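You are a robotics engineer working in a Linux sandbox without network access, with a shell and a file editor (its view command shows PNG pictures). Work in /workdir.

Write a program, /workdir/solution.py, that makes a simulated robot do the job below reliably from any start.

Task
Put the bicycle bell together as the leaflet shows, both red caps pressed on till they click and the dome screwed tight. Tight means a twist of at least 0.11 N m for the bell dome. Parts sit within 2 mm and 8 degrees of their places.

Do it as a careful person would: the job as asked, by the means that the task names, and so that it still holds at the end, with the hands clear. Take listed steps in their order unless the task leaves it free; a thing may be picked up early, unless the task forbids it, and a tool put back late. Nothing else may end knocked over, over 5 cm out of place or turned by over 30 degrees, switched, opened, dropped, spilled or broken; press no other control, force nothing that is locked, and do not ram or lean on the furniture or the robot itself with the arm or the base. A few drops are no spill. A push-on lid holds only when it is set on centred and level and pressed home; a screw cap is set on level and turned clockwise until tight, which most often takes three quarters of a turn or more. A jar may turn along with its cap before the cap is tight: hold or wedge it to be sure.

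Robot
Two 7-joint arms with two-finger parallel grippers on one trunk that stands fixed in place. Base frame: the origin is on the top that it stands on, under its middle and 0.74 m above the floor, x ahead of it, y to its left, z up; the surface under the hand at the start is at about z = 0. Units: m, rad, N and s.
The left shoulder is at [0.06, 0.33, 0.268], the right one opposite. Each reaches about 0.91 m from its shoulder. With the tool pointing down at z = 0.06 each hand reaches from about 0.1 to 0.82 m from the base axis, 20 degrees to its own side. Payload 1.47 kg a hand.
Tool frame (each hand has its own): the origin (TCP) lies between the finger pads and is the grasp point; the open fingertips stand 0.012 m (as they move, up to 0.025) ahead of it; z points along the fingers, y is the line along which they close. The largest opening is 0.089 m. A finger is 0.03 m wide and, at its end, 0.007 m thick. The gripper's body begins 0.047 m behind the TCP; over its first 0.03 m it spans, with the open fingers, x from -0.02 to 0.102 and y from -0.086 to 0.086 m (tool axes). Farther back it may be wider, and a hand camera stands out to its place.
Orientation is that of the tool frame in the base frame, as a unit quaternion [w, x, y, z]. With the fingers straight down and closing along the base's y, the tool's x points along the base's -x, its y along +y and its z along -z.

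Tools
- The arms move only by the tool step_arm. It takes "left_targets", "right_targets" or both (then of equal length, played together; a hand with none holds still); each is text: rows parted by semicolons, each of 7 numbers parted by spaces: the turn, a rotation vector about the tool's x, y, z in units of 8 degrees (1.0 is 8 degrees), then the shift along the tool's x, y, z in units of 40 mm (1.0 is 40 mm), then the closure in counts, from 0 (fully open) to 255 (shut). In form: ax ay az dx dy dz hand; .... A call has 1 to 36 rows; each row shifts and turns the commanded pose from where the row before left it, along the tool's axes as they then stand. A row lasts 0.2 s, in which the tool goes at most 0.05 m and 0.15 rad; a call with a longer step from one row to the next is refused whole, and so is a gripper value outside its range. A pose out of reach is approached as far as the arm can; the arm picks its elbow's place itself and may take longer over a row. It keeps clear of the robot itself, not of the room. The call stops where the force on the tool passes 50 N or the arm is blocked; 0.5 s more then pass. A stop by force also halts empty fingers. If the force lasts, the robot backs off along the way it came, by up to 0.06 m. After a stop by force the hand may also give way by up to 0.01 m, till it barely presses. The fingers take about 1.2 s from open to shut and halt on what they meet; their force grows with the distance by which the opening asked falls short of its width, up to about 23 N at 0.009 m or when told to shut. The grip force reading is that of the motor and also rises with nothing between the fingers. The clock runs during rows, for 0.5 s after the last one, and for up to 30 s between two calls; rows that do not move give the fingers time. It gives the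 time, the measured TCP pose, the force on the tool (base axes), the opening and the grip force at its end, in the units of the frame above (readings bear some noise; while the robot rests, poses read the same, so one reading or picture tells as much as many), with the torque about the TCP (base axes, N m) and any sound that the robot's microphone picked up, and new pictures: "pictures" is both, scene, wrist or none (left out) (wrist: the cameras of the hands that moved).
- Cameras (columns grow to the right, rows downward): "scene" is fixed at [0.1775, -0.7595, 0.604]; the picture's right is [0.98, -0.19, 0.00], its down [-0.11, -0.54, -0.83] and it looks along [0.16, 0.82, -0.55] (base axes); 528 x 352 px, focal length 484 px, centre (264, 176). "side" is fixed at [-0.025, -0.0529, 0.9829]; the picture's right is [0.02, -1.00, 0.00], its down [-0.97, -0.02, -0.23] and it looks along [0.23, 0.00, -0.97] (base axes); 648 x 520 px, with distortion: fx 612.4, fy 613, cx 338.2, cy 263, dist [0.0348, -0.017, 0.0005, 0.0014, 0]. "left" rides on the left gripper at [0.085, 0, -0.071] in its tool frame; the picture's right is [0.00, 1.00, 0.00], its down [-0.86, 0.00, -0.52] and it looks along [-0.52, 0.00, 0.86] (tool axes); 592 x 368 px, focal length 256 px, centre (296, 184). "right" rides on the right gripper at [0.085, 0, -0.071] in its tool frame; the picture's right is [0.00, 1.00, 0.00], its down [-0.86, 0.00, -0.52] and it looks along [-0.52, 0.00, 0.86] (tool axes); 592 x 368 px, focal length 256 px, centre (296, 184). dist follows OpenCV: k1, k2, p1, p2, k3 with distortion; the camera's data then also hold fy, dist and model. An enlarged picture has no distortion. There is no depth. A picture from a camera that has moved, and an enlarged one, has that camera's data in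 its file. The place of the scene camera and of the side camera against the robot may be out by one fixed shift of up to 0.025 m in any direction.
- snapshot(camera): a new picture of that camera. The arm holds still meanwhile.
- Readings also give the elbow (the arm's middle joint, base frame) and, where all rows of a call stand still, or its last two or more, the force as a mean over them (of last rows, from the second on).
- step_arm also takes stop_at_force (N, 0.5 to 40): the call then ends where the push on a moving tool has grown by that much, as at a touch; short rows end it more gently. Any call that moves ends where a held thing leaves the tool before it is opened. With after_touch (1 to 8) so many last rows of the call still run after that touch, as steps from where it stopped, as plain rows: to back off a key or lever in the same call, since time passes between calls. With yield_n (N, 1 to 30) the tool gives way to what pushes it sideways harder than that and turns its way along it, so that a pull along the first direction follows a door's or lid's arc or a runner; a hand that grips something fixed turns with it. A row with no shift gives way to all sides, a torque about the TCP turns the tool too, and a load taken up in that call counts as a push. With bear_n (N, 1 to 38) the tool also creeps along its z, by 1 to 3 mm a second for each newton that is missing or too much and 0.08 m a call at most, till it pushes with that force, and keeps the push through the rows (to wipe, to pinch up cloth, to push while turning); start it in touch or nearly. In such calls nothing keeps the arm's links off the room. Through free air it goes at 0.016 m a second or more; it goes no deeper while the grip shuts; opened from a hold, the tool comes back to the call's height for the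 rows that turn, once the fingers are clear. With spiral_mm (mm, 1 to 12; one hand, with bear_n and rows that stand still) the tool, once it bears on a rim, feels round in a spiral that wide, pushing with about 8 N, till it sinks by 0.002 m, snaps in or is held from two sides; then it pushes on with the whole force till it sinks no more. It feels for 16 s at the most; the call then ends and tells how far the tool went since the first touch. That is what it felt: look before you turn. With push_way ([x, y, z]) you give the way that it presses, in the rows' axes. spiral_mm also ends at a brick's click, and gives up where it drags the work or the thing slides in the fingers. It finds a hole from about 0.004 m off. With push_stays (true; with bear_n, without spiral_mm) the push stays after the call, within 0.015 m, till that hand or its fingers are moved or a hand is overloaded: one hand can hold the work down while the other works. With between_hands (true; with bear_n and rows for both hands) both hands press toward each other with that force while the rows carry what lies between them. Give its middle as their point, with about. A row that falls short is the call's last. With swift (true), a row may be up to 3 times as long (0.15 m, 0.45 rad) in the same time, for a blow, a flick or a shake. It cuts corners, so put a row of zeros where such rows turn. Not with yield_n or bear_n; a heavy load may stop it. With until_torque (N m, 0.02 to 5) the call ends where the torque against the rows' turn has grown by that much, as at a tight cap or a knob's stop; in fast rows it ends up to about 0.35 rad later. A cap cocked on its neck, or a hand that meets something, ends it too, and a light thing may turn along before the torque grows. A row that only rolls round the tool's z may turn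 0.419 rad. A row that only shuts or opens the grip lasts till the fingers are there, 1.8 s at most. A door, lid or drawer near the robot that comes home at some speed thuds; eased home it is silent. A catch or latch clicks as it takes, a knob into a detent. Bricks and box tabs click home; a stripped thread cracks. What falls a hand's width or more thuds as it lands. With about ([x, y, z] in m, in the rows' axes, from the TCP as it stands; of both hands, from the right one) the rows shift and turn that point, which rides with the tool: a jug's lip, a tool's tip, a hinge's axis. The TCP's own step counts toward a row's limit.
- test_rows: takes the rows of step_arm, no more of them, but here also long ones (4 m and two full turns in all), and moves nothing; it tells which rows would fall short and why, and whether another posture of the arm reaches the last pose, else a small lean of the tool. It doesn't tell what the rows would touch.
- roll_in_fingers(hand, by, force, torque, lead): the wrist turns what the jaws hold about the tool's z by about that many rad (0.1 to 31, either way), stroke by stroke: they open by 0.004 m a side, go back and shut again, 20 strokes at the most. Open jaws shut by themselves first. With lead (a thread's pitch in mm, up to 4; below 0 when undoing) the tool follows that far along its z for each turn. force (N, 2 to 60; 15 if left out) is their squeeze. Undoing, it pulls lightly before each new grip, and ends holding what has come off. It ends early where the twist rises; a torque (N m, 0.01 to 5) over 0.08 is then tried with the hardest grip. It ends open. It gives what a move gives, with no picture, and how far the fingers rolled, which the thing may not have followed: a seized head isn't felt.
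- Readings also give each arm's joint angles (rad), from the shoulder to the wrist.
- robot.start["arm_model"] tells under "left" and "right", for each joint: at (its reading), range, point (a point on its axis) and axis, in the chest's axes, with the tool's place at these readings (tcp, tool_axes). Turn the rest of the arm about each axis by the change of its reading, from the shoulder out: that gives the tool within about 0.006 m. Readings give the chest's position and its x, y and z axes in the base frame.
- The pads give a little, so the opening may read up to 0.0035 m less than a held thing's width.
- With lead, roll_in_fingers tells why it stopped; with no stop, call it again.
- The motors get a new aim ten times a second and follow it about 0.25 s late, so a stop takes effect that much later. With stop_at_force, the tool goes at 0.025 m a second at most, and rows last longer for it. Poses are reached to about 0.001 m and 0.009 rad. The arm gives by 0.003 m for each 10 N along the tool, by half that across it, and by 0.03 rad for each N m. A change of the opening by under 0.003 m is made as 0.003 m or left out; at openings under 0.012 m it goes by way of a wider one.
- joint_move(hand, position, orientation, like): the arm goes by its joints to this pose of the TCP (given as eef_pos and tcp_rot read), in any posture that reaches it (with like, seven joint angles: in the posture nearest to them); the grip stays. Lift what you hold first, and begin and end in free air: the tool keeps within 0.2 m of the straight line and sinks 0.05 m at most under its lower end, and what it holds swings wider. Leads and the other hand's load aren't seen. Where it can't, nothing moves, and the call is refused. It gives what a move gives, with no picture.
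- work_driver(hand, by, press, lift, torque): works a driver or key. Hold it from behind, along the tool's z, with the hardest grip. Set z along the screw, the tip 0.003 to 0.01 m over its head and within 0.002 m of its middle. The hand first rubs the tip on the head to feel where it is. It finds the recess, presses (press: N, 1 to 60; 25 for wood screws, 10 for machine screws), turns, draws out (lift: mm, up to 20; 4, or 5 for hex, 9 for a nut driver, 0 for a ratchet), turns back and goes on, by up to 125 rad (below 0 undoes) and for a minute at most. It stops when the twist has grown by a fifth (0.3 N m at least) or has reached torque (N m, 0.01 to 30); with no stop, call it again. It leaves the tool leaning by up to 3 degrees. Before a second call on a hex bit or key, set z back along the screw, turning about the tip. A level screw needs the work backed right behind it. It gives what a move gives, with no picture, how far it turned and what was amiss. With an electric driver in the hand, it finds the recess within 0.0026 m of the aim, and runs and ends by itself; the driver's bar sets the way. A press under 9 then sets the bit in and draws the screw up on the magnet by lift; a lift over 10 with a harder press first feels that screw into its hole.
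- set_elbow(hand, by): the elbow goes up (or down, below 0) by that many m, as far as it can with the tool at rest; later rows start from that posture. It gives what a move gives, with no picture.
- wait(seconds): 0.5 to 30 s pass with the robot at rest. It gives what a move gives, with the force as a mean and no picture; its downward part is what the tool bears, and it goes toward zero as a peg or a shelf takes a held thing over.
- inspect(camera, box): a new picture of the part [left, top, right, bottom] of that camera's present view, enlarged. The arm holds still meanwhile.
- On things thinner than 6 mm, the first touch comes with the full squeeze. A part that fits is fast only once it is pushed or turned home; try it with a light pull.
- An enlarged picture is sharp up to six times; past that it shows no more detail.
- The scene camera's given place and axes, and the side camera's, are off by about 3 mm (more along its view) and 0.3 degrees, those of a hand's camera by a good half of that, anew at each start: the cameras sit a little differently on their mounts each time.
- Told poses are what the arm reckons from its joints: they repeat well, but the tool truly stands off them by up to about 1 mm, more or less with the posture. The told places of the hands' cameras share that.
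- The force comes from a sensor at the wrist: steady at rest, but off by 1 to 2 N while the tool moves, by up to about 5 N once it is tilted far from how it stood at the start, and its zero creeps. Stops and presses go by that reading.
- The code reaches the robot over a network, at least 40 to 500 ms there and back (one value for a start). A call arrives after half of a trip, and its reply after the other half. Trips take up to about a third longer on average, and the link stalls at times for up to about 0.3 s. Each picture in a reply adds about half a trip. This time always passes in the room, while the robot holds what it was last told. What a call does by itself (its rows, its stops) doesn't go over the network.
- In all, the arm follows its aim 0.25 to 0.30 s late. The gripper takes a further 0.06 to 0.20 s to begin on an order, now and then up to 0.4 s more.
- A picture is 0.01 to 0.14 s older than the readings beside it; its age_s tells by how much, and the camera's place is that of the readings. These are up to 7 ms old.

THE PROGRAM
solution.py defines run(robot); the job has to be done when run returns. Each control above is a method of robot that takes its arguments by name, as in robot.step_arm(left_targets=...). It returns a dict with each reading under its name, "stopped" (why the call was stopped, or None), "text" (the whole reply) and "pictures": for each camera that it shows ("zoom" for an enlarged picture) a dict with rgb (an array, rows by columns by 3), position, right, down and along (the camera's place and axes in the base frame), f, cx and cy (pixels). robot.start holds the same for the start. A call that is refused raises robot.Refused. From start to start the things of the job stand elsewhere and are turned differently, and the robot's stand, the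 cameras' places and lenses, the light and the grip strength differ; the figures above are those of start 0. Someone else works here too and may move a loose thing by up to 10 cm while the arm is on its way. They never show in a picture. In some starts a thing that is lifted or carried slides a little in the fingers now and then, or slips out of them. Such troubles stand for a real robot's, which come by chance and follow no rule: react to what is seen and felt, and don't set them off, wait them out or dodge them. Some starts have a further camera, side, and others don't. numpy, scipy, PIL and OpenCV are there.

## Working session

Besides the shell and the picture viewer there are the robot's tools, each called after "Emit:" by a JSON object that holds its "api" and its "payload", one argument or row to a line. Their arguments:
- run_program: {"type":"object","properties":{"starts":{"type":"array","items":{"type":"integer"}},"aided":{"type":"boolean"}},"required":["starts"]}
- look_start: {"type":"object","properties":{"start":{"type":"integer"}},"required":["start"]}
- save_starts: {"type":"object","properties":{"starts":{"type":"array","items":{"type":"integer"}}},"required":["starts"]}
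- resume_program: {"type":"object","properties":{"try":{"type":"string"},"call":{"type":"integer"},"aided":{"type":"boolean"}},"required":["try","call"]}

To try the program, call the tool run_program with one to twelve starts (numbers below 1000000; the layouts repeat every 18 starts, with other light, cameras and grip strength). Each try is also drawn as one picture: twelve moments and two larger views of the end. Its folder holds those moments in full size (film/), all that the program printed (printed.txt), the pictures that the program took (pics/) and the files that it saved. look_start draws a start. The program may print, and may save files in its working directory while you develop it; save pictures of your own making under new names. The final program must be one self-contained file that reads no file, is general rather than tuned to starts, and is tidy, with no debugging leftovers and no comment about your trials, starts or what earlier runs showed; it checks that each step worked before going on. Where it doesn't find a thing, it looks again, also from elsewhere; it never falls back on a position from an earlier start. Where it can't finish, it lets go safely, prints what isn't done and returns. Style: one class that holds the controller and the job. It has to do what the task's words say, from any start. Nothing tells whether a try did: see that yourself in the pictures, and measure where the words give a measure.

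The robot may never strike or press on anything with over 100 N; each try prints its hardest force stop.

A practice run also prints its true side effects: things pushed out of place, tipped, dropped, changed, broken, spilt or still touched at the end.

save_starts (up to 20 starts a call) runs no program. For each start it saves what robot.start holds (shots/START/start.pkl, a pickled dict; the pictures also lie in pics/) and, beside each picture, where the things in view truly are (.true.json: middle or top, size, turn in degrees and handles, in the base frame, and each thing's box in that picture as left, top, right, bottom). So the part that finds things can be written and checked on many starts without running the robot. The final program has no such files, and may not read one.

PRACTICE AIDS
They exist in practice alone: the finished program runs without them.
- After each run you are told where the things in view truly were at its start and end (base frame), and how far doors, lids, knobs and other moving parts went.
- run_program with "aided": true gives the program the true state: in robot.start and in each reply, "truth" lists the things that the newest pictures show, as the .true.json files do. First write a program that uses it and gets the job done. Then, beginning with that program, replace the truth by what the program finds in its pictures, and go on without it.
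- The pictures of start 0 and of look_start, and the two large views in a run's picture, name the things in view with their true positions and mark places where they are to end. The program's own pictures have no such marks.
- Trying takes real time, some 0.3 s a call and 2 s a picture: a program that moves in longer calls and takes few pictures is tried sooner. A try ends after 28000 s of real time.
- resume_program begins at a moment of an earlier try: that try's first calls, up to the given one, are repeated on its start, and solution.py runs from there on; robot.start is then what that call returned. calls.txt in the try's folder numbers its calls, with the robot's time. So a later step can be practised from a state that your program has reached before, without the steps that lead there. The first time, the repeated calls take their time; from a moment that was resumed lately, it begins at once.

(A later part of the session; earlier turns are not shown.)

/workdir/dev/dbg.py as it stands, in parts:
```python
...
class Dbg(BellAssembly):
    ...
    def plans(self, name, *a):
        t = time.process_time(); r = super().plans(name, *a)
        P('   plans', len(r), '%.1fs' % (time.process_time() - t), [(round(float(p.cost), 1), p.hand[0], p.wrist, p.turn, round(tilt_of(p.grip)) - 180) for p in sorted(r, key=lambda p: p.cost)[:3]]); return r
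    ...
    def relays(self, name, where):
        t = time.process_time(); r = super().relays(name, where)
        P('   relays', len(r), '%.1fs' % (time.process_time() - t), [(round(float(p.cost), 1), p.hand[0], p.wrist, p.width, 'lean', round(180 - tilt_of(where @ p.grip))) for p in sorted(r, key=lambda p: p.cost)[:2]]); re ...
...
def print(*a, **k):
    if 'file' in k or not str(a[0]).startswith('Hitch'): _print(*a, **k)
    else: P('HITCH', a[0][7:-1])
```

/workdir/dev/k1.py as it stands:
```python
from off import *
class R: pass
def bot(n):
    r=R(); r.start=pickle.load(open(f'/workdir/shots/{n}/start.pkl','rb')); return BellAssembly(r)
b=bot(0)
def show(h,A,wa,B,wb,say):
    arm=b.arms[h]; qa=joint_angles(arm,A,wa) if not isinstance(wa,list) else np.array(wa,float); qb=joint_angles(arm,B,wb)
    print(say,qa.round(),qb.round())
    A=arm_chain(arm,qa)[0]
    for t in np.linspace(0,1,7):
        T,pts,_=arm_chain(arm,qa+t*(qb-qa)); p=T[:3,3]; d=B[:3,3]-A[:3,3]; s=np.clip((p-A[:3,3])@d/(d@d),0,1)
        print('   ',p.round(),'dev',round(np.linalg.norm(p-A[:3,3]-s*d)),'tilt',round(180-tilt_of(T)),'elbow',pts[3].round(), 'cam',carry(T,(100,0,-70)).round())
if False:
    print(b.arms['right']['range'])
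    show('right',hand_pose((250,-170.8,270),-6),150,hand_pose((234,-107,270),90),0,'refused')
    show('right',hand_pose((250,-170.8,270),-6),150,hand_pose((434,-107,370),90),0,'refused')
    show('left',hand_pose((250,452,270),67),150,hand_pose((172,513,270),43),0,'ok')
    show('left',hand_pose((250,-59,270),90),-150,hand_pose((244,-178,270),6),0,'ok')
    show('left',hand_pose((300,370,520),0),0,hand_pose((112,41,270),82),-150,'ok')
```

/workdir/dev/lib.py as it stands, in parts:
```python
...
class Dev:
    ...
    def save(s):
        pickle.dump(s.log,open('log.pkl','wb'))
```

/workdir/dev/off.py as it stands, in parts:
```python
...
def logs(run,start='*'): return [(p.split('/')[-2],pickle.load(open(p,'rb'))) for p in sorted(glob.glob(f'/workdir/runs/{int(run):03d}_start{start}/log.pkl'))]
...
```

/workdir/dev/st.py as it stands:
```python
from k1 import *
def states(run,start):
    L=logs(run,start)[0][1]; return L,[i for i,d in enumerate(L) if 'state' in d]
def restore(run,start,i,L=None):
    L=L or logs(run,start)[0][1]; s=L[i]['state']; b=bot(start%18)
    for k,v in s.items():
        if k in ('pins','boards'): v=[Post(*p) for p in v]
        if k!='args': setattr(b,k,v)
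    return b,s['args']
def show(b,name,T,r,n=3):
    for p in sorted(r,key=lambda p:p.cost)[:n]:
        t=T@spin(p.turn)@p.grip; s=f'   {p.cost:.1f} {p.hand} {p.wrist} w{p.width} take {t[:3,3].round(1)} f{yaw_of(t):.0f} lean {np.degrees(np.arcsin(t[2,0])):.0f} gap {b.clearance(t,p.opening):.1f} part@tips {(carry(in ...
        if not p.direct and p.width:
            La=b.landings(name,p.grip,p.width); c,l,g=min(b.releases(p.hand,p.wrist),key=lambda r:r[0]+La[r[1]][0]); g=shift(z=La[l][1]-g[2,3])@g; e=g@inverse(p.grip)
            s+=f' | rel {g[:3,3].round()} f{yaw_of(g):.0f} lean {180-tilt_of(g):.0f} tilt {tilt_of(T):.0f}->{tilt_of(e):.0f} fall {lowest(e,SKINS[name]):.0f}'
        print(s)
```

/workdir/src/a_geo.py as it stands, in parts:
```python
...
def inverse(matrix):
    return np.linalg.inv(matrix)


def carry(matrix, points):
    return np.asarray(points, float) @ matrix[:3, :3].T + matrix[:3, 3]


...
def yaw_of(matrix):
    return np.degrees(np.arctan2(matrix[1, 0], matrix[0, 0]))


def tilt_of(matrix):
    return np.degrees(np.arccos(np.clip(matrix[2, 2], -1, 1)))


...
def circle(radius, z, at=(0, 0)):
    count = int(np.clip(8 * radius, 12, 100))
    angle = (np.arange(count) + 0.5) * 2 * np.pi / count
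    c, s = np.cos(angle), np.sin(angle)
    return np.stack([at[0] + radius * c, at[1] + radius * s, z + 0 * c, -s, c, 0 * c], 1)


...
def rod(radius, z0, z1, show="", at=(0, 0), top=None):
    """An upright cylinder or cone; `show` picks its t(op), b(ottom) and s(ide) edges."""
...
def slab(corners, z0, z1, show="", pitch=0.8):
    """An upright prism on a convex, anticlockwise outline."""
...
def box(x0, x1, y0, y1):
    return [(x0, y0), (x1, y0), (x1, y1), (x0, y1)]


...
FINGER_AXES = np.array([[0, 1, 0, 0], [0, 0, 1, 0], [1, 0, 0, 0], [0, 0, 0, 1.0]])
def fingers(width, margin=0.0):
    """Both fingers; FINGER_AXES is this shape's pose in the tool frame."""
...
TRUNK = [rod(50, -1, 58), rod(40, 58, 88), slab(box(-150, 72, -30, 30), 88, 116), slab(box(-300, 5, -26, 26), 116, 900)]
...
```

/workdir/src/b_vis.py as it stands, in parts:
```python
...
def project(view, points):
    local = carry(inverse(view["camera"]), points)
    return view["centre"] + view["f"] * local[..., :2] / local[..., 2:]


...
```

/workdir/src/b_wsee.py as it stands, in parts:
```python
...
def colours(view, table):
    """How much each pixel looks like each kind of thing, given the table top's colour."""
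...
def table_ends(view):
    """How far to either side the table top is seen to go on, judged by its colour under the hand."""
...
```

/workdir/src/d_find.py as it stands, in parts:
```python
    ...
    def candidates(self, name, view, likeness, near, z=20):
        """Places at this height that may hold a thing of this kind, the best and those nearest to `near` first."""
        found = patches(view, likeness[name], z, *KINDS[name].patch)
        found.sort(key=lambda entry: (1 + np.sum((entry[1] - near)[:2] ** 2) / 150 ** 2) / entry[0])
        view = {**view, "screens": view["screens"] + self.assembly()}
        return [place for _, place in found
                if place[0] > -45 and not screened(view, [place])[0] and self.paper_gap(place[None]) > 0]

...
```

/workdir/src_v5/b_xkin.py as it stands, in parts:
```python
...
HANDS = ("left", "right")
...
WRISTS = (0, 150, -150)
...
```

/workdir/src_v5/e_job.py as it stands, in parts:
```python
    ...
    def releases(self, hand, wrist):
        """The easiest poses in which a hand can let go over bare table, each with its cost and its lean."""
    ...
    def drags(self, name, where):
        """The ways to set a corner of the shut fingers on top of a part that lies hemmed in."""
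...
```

```bash
cd /workdir; python3 dev/rec.py 35 | cut -c1-420
```

```text
start600 
  DROP lever @199,41,148 <v31 166,2,8 t2 l0> 
  DROP lever @136,17,132 <v37 98,-49,2 t161 l0> rel(20/102/0) ? <v43 312,373,8 t2 l0> OKl 
  DROP gear @224,160,141 <v61 273,129,9 t3 l-0> H:fingers_cannot_get_rou <v66 273,129,10 t3 l-0> H:fingers_cannot_get_rou <v71 274,129,9 t3 l-0> drag <v76 282,120,9 t3 l-0> OKg 
  DROP rotor @136,137,138 ?x5 <v102 -54,41,6 t90 l-0> rel(0/105/0) <v109 299,358,6 t90 l-0> H:is_no_longer_where_it_ <v114 235,345,6 t88 l-0> rel(20/84/1) <v119 317,437,6 t88 l-0> rel(65/23/1) <v124 315,432,16 t0 l-0> OKr 
start601 
  DROP lever @275,131,130 <v24 195,119,17 t2 l10> H:has_slipped_out_of_fin <v31 195,119,17 t2 l10> H:has_slipped_out_of_fin <v36 193,119,17 t2 l10> H:has_slipped_out_of_fin <v41 193,119,17 t3 l10> rel(20/7/0) ?x4 <v56 319,308,8 t1 l1> 
  DROP lever @280,248,145 <v62 253,193,6 t90 l1> rel(40/35/17) <v67 318,339,8 t2 l1> H:does_not_sit_on_its_se ?x12 <v125 222,-54,82 t6 l73> rel(20/4/0) <v130 316,349,8 t2 l0> OKl 
  DROP gear @220,43,146 <v144 214,43,9 t3 l-1> OKg 
  DROP rotor @190,96,102 <v159 225,114,14 t90 l8> rel(55/39/0) <v164 319,425,5 t89 l-1> H:fingers_cannot_get_rou <v169 319,426,5 t89 l-1> rel(55/34/1) <v174 316,429,5 t89 l-1> rel(65/40/0) <v179 253,468,5 t89 l-1> rel(65/54/0) <v184 254,460,5 t89 l-1> rel(65/39/1) <v189 254,473,5 t89 l-1> rel(65/54/0) <v194 250,465,5 t88 l-1> rel(55/48/0) <v199 315,423,5 t89 l-1> rel(55/35/0) 
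start602 
  DROP lever @258,89,88 <v24 211,113,17 t2 l10> rel(20/6/1) ?x4 <v35 315,286,8 t1 l1> H:is_no_longer_where_it_ ?x4 <v46 393,309,8 t1 l1> 
  DROP lever @372,343,128 <v52 390,462,8 t1 l1> OKl 
  DROP gear @222,98,134 ?x39 
start603 
  DROP lever @247,187,134 ? <v30 272,99,19 t87 l-0> H:is_no_longer_where_it_ ?x12 <v63 191,-7,7 t2 l-0> 
  DROP lever @6,116,70 ?x8 <v85 17,131,7 t1 l-0> H:has_slipped_out_of_fin ...x1 
start604 
  DROP lever @222,597,133 ?x2 <v26 267,495,22 t71 l0> H:is_no_longer_where_it_ ?x3 <v38 102,657,7 t1 l0> rel(20/5/0) <v43 336,653,7 t0 l0> rel(20/20/1) <v48 341,659,8 t1 l0> H:is_no_longer_where_it_ <v53 393,701,8 t2 l0> rel(55/12/0) <v58 356,727,8 t1 l0> rel(20/11/2) <v63 342,646,8 t3 l0> rel(20/17/0) <v68 346,657,7 t0 l0> H:has_slipped_out_of_fin <v73 375,645,7 t0 l0> <v78 352,642,7 t1 l0> 
  DROP lever @371,643,81 <v84 371,648,8 t2 l0> drag <v89 372,671,7 t0 l0> <v94 456,813,7 t1 l0> H:no_hand_can_get_at <v97 456,813,7 t1 l0> H:no_hand_can_get_at <v100 456,813,7 t1 l0> H:no_hand_can_get_at 
start605 
  DROP lever @299,167,137 ? <v26 408,101,7 t2 l-0> 
  DROP lever @388,89,120 <v34 177,134,20 t60 l-0> H:is_no_longer_where_it_ ?x11 <v61 389,127,7 t2 l-0> rel(20/8/0) <v66 314,336,7 t1 l-0> H:is_no_longer_where_it_ <v71 274,295,7 t1 l-0> H:has_slipped_out_of_fin ? <v90 136,-65,7 t1 l-1> OKl 
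  DROP gear @203,118,140 <v104 195,120,18 t2 l8> H:no_hand_can_get_at ...x3 
start606 
  DROP lever @315,123,132 <v23 248,168,6 t91 l1> rel(55/40/2) <v28 321,399,9 t1 l1> 
  DROP lever @200,-43,184 <v38 143,-88,9 t2 l1> OKl 
  DROP gear @276,104,134 <v52 292,90,10 t176 l9> rel(65/74/19) <v57 381,395,1 t177 l0> H:is_not_in_fingers <v62 371,394,1 t177 l0> H:is_not_in_fingers <v67 398,403,1 t175 l0> rel(65/82/18) <v72 392,411,19 t34 l9> OKg 
  DROP rotor @235,-9,202 <v87 263,68,2 t177 l0> drag <v92 263,67,3 t177 l0> rel(40/108/19) <v99 316,399,2 t180 l0> rel(65/75/14) <v104 317,467,2 t163 l0> rel(65/58/10) <v109 314,481,6 t91 l0> rel(20/31/2) <v114 316,404,6 t90 l0> rel(55/35/1) <v119 315,388,6 t90 l0> rel(55/35/1) <v124 315,387,7 t90 l0> rel(40/35/2) <v129 315,392,7 t89 l0> rel(55/34/1) 
start607 
  DROP lever @197,489,149 ?x9 <v43 163,518,2 t163 l1> rel(20/103/2) ?x9 <v61 313,501,3 t164 l1> H:fingers_cannot_get_rou ?x9 <v79 314,502,3 t165 l1> H:fingers_cannot_get_rou ? <v85 314,502,3 t160 l1> drag <v90 325,460,3 t161 l1> rel(20/141/1) ?x6 <v102 367,722,3 t162 l1> rel(20/142/1) <v107 359,718,2 t162 l1> rel(20/157/1) ?x5 <v118 360,717,2 t163 l1> rel(20/128/1) <v123 380,728,3 t162 l1> rel(20/142/1) <v128 365,722
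  DROP lever @403,723,82 <v154 411,708,3 t161 l1> rel(20/112/2) 
start608 
  DROP lever @228,616,83 ?x2 <v26 264,484,14 t70 l0> H:is_no_longer_where_it_ ?x4 <v38 209,604,16 t1 l9> rel(0/1/0) <v43 352,651,8 t1 l0> H:is_no_longer_where_it_ <v48 267,695,8 t2 l0> rel(0/1/1) <v53 343,637,8 t3 l0> rel(0/12/0) <v58 350,641,8 t2 l0> rel(20/4/0) <v63 338,628,8 t3 l0> rel(40/13/2) <v68 336,710,8 t3 l0> rel(40/12/1) <v73 335,715,8 t1 l0> rel(40/6/3) <v78 333,714,8 t1 l0> rel(40/5/4) <v83 332,716,8 t1 
start609 
  DROP lever @267,185,84 <v26 233,158,29 t90 l8> drag <v31 232,157,29 t90 l8> rel(65/46/0) ?x4 <v44 297,386,7 t1 l-0> 
  DROP lever @287,332,136 ? <v51 382,228,7 t2 l-0> OKl 
  DROP gear @282,180,144 <v68 287,84,20 t151 l15> H:is_no_longer_where_it_ <v73 286,81,19 t33 l8> OKg 
  DROP rotor @174,176,106 <v88 92,177,6 t88 l-0> rel(40/68/2) <v93 325,361,6 t89 l-0> rel(55/19/0) <v98 310,382,16 t0 l-0> OKr 
```

```bash
cd /workdir; cat dev/tr.sh; grep "plans\|relays\|EXAMINE\|RELEASE\|HITCH\|refused\|no reach" runs/035_start608/trace.txt | grep -v "none$" | sed -n 8,34p | cut -c1-170
```

```text
#!/bin/bash
# tr.sh RUN START PATTERN NTH COUNT
f=/workdir/runs/$1_start$2/trace.txt
n=$(grep -n -- "$3" $f | sed -n "$4p" | cut -d: -f1); tail -n +$n $f | grep -v -E "^   sight" | sed -E 's/ *hardest press of base, trunk or arm so far: [0-9]+ N//; s/stops so far: [0-9]+(, the hardest at [0-9]+ N)?//; s/ +/ /g; s/\[ /[/g; s/Tz \S+ //' | grep -v -E "${6:-zzzz}" | cut -c1-200 | head -$5
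   plans 0 0.2s []
   relays 295 26.0s [(26.1, 'l', 0, 41, 'lean', 0), (26.1, 'l', 0, 41, 'lean', 0)]
RELEASE lever [348. 645.   7.] lean 0 tilt 1 fall 0
   EXAMINE lever [361. 653.  20.] v43-44 [352.23 650.73   7.68] yaw 176 tilt 1 low 0.3
   plans 3 0.2s [(11.8, 'l', 150, 0, 0), (14.7, 'l', 150, 0, 0), (22.6, 'l', -150, 0, 0)]
   relays 967 37.9s [(16.1, 'l', 0, 16, 'lean', 0), (16.1, 'l', 0, 16, 'lean', 0)]
HITCH the lever is no longer where it was
   EXAMINE lever [278. 695.  20.] v48-49 [267.1  695.08   7.93] yaw -169 tilt 2 low 0.3
   plans 0 0.2s []
   relays 645 36.0s [(17.0, 'l', 0, 16, 'lean', 0), (17.0, 'l', 0, 16, 'lean', 0)]
RELEASE lever [344. 639.   8.] lean 0 tilt 1 fall 1
   EXAMINE lever [349. 642.  20.] v53-54 [343.24 636.52   8.28] yaw -137 tilt 3 low 0.3
   plans 3 0.2s [(12.5, 'l', 150, 0, 0), (14.7, 'l', 150, 0, 0), (20.4, 'l', -150, 0, 0)]
   relays 1155 39.0s [(15.8, 'l', 0, 16, 'lean', 0), (15.8, 'l', 0, 16, 'lean', 0)]
RELEASE lever [351. 641.  11.] lean 0 tilt 12 fall 0
   EXAMINE lever [355. 647.  20.] v58-59 [350.06 641.22   7.84] yaw -126 tilt 2 low 0.3
   plans 3 0.2s [(12.6, 'l', 150, 0, 0), (14.6, 'l', 150, 0, 0), (20.3, 'l', -150, 0, 0)]
   relays 1057 40.4s [(16.0, 'l', 0, 16, 'lean', 0), (16.1, 'l', 0, 16, 'lean', 0)]
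RELEASE lever [339. 630.   9.] lean 20 tilt 4 fall 0
   EXAMINE lever [344. 634.  20.] v63-64 [338.48 627.76   8.39] yaw -132 tilt 3 low 0.3
   plans 3 0.2s [(12.1, 'l', 150, 0, 0), (14.2, 'l', 150, 0, 0), (19.8, 'l', -150, 0, 0)]
   relays 1076 36.1s [(15.3, 'l', 0, 15, 'lean', 15), (15.4, 'l', 0, 15, 'lean', 0)]
RELEASE lever [338. 716.  13.] lean 40 tilt 13 fall 2
   EXAMINE lever [338. 709.  20.] v68-69 [336.45 710.28   8.22] yaw -140 tilt 3 low 0.3
   plans 0 0.2s []
   relays 478 36.8s [(17.4, 'l', 0, 16, 'lean', 0), (17.4, 'l', 0, 16, 'lean', 0)]
RELEASE lever [335. 716.  11.] lean 40 tilt 12 fall 1
```

```bash
cd /workdir; n=$(grep -n "HITCH.*slipped" runs/035_start601/trace.txt | head -1 | cut -d: -f1); sed -n "$((n-13)),$((n+1))p" runs/035_start601/trace.txt | cut -c1-175; n=$(grep -n "HITCH.*slipped" runs/035_start604/trace.txt | head -1 | cut -d: -f1); echo; sed -n "$((n-9)),$((n))p" runs/035_start604/trace.txt | cut -c1-175
```

```text
117 move r [ 340. -200.  340.] 0 err [-0.1  0.3  0.4] F [0.1 0.4 0.1] Tz 0.03 w 23.9  
   fit fingers v[26, 27] at [ 1.5  -1.6  -3.73] yaw -93.7 tilt 89.7 q 0.82 d [-3.73  1.5  -1.6   0.03  0.26 -0.02]
   fit fingers v[26, 27] at [ 1.5  -1.6  -3.73] yaw -93.7 tilt 89.7 q 0.82 d [-3.73  1.5  -1.6   0.03  0.26 -0.02]
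   fit fingers v[26, 27] at [ 1.5  -1.6  -3.73] yaw -93.7 tilt 89.7 q 0.81 d [-3.73  1.5  -1.6   0.03  0.26 -0.02]
120 swing r [186.2  73.4 189.9] 84 err [-0.  -0.5  0.1] F [-0.4 -0.1 -0.4] Tz 0.01 w 23.9 [ 70  -6   2 131   0  56 -11]  
121 move r [186.2  73.4 145. ] 84 err [-0.2  0.1  0.5] F [-0.1 -0.3 -0.4] Tz 0.03 w 20.9  
124 move r [193.5 143.   71. ] 84 err [ 0.2 -0.1 -0.3] F [-0.5 -0.1 -0.5] Tz 0.02 w 20.9  
   cross_sight lever v[28, 29] at [193.37 118.14  16.06] yaw 128.3 tilt 0.3 q 0.88 d [ 0.02  1.48 -0.95  0.85  2.12  1.73]
126 move r [191.3 143.2  53.7] 86 err [-0.3 -0.6 -0.1] F [-0.3 -0.2 -0.4] Tz 0.03 w 20.9  
130 move r [191.5 143.2  30.7] 86 err [ 0.   0.  -4.4] F [-0.5 -0.1 -0.8] Tz 0.01 w 20.9 [ 73  23   2 122  -3  37  -9] FAIL  stopped in row 16 (right hand): touch
131 move r [191.5 143.2  34.5] 86 err [ 0.3 -0.  -0.6] F [-0.5 -0.1 -0.8] Tz 0.02 w 20.9  
132 move r [191.5 143.2  34.5] 86 err [ 1.3  0.3 -1.9] F [-0.4  0.4 -4.4] Tz 0.03 w 0.0  
134 move r [191.5 143.2  34.5] 86 err [ 1.2  0.2 -1.9] F [-0.5  0.3 -4.5] Tz 0.02 w 0.0  
HITCH the lever has slipped out of the fingers
137 move r [191.1 142.7 140. ] 86 err [-0.7 -0.1  0. ] F [-0.2  0.1 -0.1] Tz 0.02 w 0.0  

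837 move l [312.1 621.4 145. ] 48 err [0.2 0.  0. ] F [-0.5  0.9  0.3] Tz 0.03 w 24.8  
840 move l [358.9 673.4  64.6] 48 err [-0.4  0.3  0.3] F [0.1 1.1 0.5] Tz 0.05 w 24.8  
   cross_sight lever v[70, 71] at [345.81 658.06   6.34] yaw -127.8 tilt 0.4 q 0.83 d [-0.17 -0.81 -1.01  0.49  0.28 -0.18]
841 move l [358.6 674.6  48.5] 48 err [-0.1  0.2 -0.5] F [-0.7  1.2  0.1] Tz 0.05 w 24.8  
845 move l [358.7 674.5  25.5] 48 err [ 0.6  0.3 -2.5] F [ 0.1  0.9 -0.2] Tz 0.03 w 24.8 [-48  14  -1 145   4   6  -5] FAIL  stopped in row 16 (left hand): touch
845 move l [358.7 674.5  27.7] 48 err [ 0.   0.3 -0.4] F [ 0.1  0.8 -0.4] Tz 0.02 w 24.8  
847 move l [358.7 674.5  27.7] 48 err [ 0.3 -0.3 -0.6] F [ 0.3 -0.4 -2. ] Tz 0.02 w 16.4  
848 move l [358.7 674.5  27.7] 48 err [ 0.3 -0.2 -0.5] F [ 0.5 -0.1 -2. ] Tz 0.03 w 16.4  
850 move l [358.6 674.6  48.5] 48 err [-0.1  0.2  0.5] F [0.1 1.1 0.6] Tz 0.04 w 16.4  
HITCH the lever has slipped out of the fingers
```

```bash
cd /workdir/dev; cat > s4.py <<'E'
from st import *
import time
run,start=int(sys.argv[1]),int(sys.argv[2]); L,ids=states(run,start)
i=min(ids,key=lambda j:abs(j-int(sys.argv[3]))); b,(name,T,seat)=restore(run,start,i,L); print(start,i,name,T[:3,3].round(),'yaw %.0f tilt %.0f'%(yaw_of(T),tilt_of(T)),'bare',len(b.bare))
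if len(sys.argv)>4:
  for h in HANDS:
    for w in WRISTS:
        r=b.releases(h,w); print('  ',h,w,{l:round(float(min(c for c,k,_ in r if k==l)),1) for l in sorted({k for _,k,_ in r})})
t=time.time(); p=b.plans(name,T,seat); show(b,name,T,p,1); r=b.relays(name,T); print('   n',len(p),len(r),'%.0fs'%(time.time()-t)); show(b,name,T,r,2)
if not r or len(sys.argv)>4: d=b.drags(name,T); print('   drags',len(d)); show(b,name,T,d,1)
E
(python3 s4.py 35 607 108 x > /tmp/a1 & python3 s4.py 35 601 175 x > /tmp/a2 & python3 s4.py 35 605 105 x >/tmp/a3 & wait); cat /tmp/a1 /tmp/a2 /tmp/a3; nproc; grep "RELEASE\|refused\|no reach" ../runs/035_start607/trace.txt | sed -n 3,14p | cut -c1-190
```

```text
607 108 lever [359. 718.   2.] yaw -129 tilt 162 bare 2773
   left 0 {20: 4.7}
   left 150 {}
   left -150 {}
   right 0 {}
   right 150 {}
   right -150 {}
   n 0 269 34s
   72.0 left 0 w16 take [368.6 730.5  26.5] f48 lean -0 gap 32.6 part@tips [-15.5   0.9  -0.9] | rel [372. 729.  36.] f45 lean 20 tilt 162->142 fall 0
   72.0 left 0 w16 take [371.3 733.5  26.5] f48 lean -0 gap 34.6 part@tips [-19.5   0.9  -0.9] | rel [372. 729.  37.] f45 lean 20 tilt 162->142 fall 0
   drags 59
   2.0 left 150 w0 take [365.7 722.2  41.6] f60 lean 45 gap 31.2 part@tips [-32.4  -4.   -1.3]
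601 175 rotor [316. 429.   5.] yaw 14 tilt 89 bare 2827
   left 0 {0: 0.1, 20: 0.3, 40: 1.6, 55: 3.0, 65: 5.6, 75: 6.6}
   left 150 {0: 2.1, 20: 0.9, 40: 0.5, 55: 3.1}
   left -150 {0: 2.6, 20: 2.2, 40: 2.8, 55: 3.5, 65: 5.0, 75: 5.8}
   right 0 {0: 1.7, 20: 0.6, 40: 1.5, 55: 4.8, 65: 6.5, 75: 6.3}
   right 150 {20: 9.0, 40: 6.8, 55: 5.5, 65: 6.9}
   right -150 {20: 8.5, 40: 8.4, 55: 5.9, 65: 7.2, 75: 6.6}
   n 0 1394 47s
   22.2 left 0 w41 take [315.5 430.1  23.5] f96 lean -0 gap 141.9 part@tips [-0.9  0.5 -5.6] | rel [315. 400.  28.] f90 lean 55 tilt 89->35 fall 1
   23.0 left 0 w41 take [315.9 426.1  23.5] f96 lean -0 gap 141.0 part@tips [ 3.1  0.5 -5.6] | rel [315. 400.  28.] f90 lean 55 tilt 89->35 fall 4
   drags 139
   0.5 left 0 w0 take [321.1 421.7  38.9] f-90 lean -25 gap 113.6 part@tips [7.4 5.1 9.3]
605 105 gear [195. 120.  18.] yaw -2 tilt 2 bare 1483
   left 0 {0: 0.1, 20: 0.3, 40: 1.6, 55: 3.0, 65: 4.9, 75: 5.6}
   left 150 {0: 2.8, 20: 0.9, 40: 0.5, 55: 3.0}
   left -150 {0: 2.4, 20: 1.9, 40: 2.8, 55: 3.5, 65: 4.4, 75: 5.7}
   right 0 {0: 1.7, 20: 0.6, 40: 1.5, 55: 4.8, 65: 5.1, 75: 5.3}
   right 150 {0: 6.2, 20: 6.1, 40: 6.7, 55: 5.5}
   right -150 {0: 6.2, 20: 6.1, 40: 8.2, 55: 5.9}
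   n 0 0 19s
   drags 0
2
   refused left [ 386. -110.  220.] -90 [  14.   25.   29.   96. -150.  -40.  108.] 1 it found no way there; nothing moved
   refused left [ 436. -110.  240.] -90 [  20.   31.   19.   81. -150.  -49.  109.] 1 own
   refused left [ 386. -110.  290.] -90 [  22.   21.   21.   87. -150.  -50.  115.] 1 it found no way there; nothing moved
   refused left [ 336. -110.  190.] -90 [   5.   22.   42.  109. -150.  -30.  108.] 1 it found no way there; nothing moved
   refused left [ 336. -110.  250.] -90 [  10.   16.   37.  103. -150.  -39.  114.] 1 it found no way there; nothing moved
   refused left [ 386. -110.  220.] -90 [  14.   25.   29.   96. -150.  -40.  108.] 1 it found no way there; nothing moved
   refused left [ 436. -110.  240.] -90 [  20.   31.   19.   81. -150.  -49.  109.] 1 own
   refused left [ 386. -110.  290.] -90 [  22.   21.   21.   87. -150.  -50.  115.] 1 it found no way there; nothing moved
   refused left [336. 558. 190.] 90 [-129.  -37.   78.  125. -150.  -51. -156.] 1 it found no way there; nothing moved
   refused left [336. 558. 250.] 90 [-129.  -39.   71.  118. -150.  -61. -158.] 1 it found no way there; nothing moved
   refused left [386. 558. 220.] 90 [-137.  -39.   86.  111. -150.  -58. -150.] 1 it found no way there; nothing moved
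   refused left [436. 558. 240.] 90 [-146.  -41.   94.   97. -150.  -65. -145.] 1 it found no way there; nothing moved
```

```bash
cd /workdir/dev; cat > s5.py <<'E'
from st import *
from PIL import Image
ims=[]
for run,start,k in ((35,607,108),(35,608,54)):
    L,ids=states(run,start); i=min(ids,key=lambda j:abs(j-k)); b,(name,T,seat)=restore(run,start,i,L)
    im=np.zeros((420,1200,3),np.uint8); px=lambda p:(int((950-p[1])*.7),int((560-p[0])*.7))
    for d in L[:i]:
        if d['name']=='overview' and abs(yaw_of(d['tool']))<5:
            v=mk(d); xs=560-np.arange(420)/.7; ys=950-np.arange(1200)/.7
            c=np.stack([*np.meshgrid(xs,ys,indexing='ij'),np.zeros((420,1200))],-1); p=np.float32(project(v,c))
            f=cv2.remap(d['rgb'],p,None,cv2.INTER_LINEAR); m=(f.sum(2)>0)&((im.sum(2)<90)|(np.abs(ys-d['tool'][1,3])<90)[None]&(f.sum(2)>120)); im[m]=f[m]
    for p in b.bare: cv2.circle(im,px(p),2,(0,255,0),-1)
    for p in b.paper: cv2.circle(im,px(p),1,(255,0,0),-1)
    print(b.table,[round(d['tool'][1,3]) for d in L[:i] if d['name']=='overview'])
    ims.append(im)
Image.fromarray(np.vstack(ims)).save('/workdir/v/bare.png')
E
python3 s5.py
```

```text
[-500, 500, np.float64(-819.5999999999999), np.float64(78.90000000000003), np.float64(-79.0), np.float64(819.5)] [200, 580, 400, 490, 577, 396, 486, 591, 411, 501, 592, 592, 639, 634, 639]
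[-500, 500, np.float64(-820.0), np.float64(78.5), np.float64(-79.5), np.float64(819.0)] [200, 318, 638, 574, 393, 639, 639, 639]
```

View /workdir/v/bare.png

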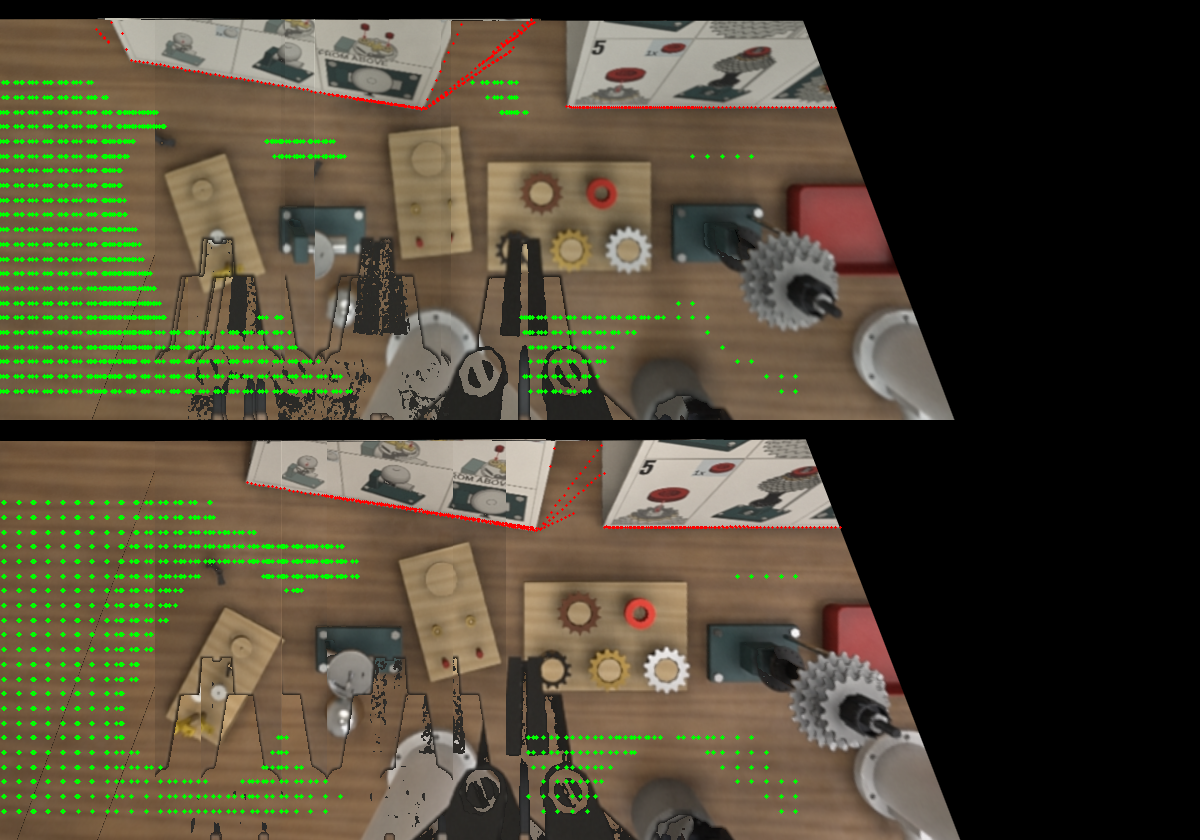

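```bash
cd /workdir/dev; cat > s6.py <<'E'
from st import *
out=[]
for run in (30,31,32,33,35):
  for nm,L in logs(run):
    first=[e for d in L if d['name']=='run' for e in table_ends(mk(d))]
    later=[e for d in L if d['name']=='overview' and abs(yaw_of(d['tool']))<5 for e in table_ends(mk(d))]
    if first and later: out.append(f"{int(nm.split('start')[1])%18}:{min(first):.0f}..{max(first):.0f}>{min(later):.0f}..{max(later):.0f}")
print(' '.join(sorted(out,key=lambda s:int(s.split(':')[0]))))
E
cat > s7.py <<'E'
from st import *
from PIL import Image
def feet(b):
    return [circle(r,z,at)[:,:3] for r,z,at in []]
def mask(b,v):
    own=np.ones(v['rgb'].shape[:2],np.float32)
    pieces=[rod(50,0,58,'tb'),rod(40,58,88,'tb'),slab(box(-150,72,-30,30),88,116,'tb'),slab(box(-150,5,-26,26),116,300,'tb')]
    for h in HANDS:
        at=b.arms[h]['point'][0,:2]; pieces+=[rod(64,0,10,'tb',at),rod(48,10,200,'tb',at)]
    for p in pieces:
        pts=p['edges'][:,:3]; pts=pts[carry(inverse(v['camera']),pts)[:,2]>20]
        if len(pts): cv2.fillConvexPoly(own,cv2.convexHull(np.int32(project(v,pts))),0)
    return own
ims=[]
for run,start,name,true,after in ((35,602,'gear',(103,273),60),(35,603,'lever',(2,67),90),(32,402,'lever',(43,38),35),(33,409,'ring',(100,251),60)):
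    L,ids=states(run,start); b,_=restore(run,start,ids[0],L); s=f'{start} {name}:'; k=0
    for i,d in enumerate(L):
        if d['name']!='overview': continue
        v=mk(d); v['screens']=[(fingers(0,1),v['tool']@FINGER_AXES),(TRUNK,np.eye(4))]
        if abs(yaw_of(v['tool']))<5: tc=np.median(np.float32(v['rgb'][60:230]).reshape(-1,3),0)+4
        if i<after or k>7: continue
        lk=colours(v,tc); m=mask(b,v); r=[]
        for l in (lk,{name:lk[name]*m}):
            c=b.candidates(name,v,l,np.array([200,100,0])); r.append(next((j for j,p in enumerate(c) if np.hypot(*p[:2]-true)<18),'-'))
        s+=f' {r[0]}>{r[1]}'; k+=1
        if k in(1,3):
            u=project(v,np.array([*true,5.])).astype(int); im=v['rgb'].copy(); im[cv2.morphologyEx(np.uint8(m),cv2.MORPH_GRADIENT,np.ones((2,2)))>0]=(0,255,0)
            ims.append(cv2.resize(np.pad(im,((600,600),(600,600),(0,0)))[550+u[1]:650+u[1],550+u[0]:650+u[0]],None,fx=2.5,fy=2.5))
    print(s)
Image.fromarray(np.vstack([np.hstack(ims[0::2]),np.hstack(ims[1::2])])).save('/workdir/v/mask.png')
E
python3 s6.py > /tmp/a1 & python3 s7.py; wait; cat /tmp/a1; grep -h "   plans" ../runs/033_start41[0-3]/trace.txt | awk '{print $3}' | sort -n | uniq -c | tail -4 | tr '\n' ' '
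```

```text
602 gear: ->- ->- ->- 5>- 4>- ->- 2>9 ->-
603 lever: ->- ->- ->- ->- ->- ->- ->0 ->-
402 lever: ->- ->- 0>0 0>0 ->- 0>0 0>0 ->-
409 ring: ->- 9>9 9>9 9>9 10>10 ->- 10>10 ->-
4:-820..536>-630..537 5:-818..538>-248..535 5:-819..542>-463..542 6:-819..639>-532..636 6:-820..640>-750..634 6:-819..642>-532..639 7:-819..541>-252..537 7:-819..541>-709..538 7:-820..543>-594..539 8:-819..537>-317..536 8:-819..541>-689..535 8:-819..540>-599..539 8:-820..541>-602..539 9:-819..641>-533..640 9:-819..640>-737..637 9:-820..644>-712..637 10:-819..820>-249..1037 10:-820..819>-248..1036 11:-819..539>-694..537 11:-819..539>-580..538 12:-819..539>-720..538 12:-819..539>-403..537 13:-820..819>-250..648 13:-819..819>-251..647 13:-820..819>-249..1085 13:-820..820>-250..1085 14:-819..819>-249..1000 14:-820..818>-252..1035 14:-820..819>-250..1032 15:-819..641>-530..638 15:-820..638>-528..639 15:-819..639>-530..638 16:-819..542>-249..535 16:-819..540>-692..536 17:-820..638>-584..638
      1 3.9s       1 4.1s       1 4.4s       1 4.9s 
```

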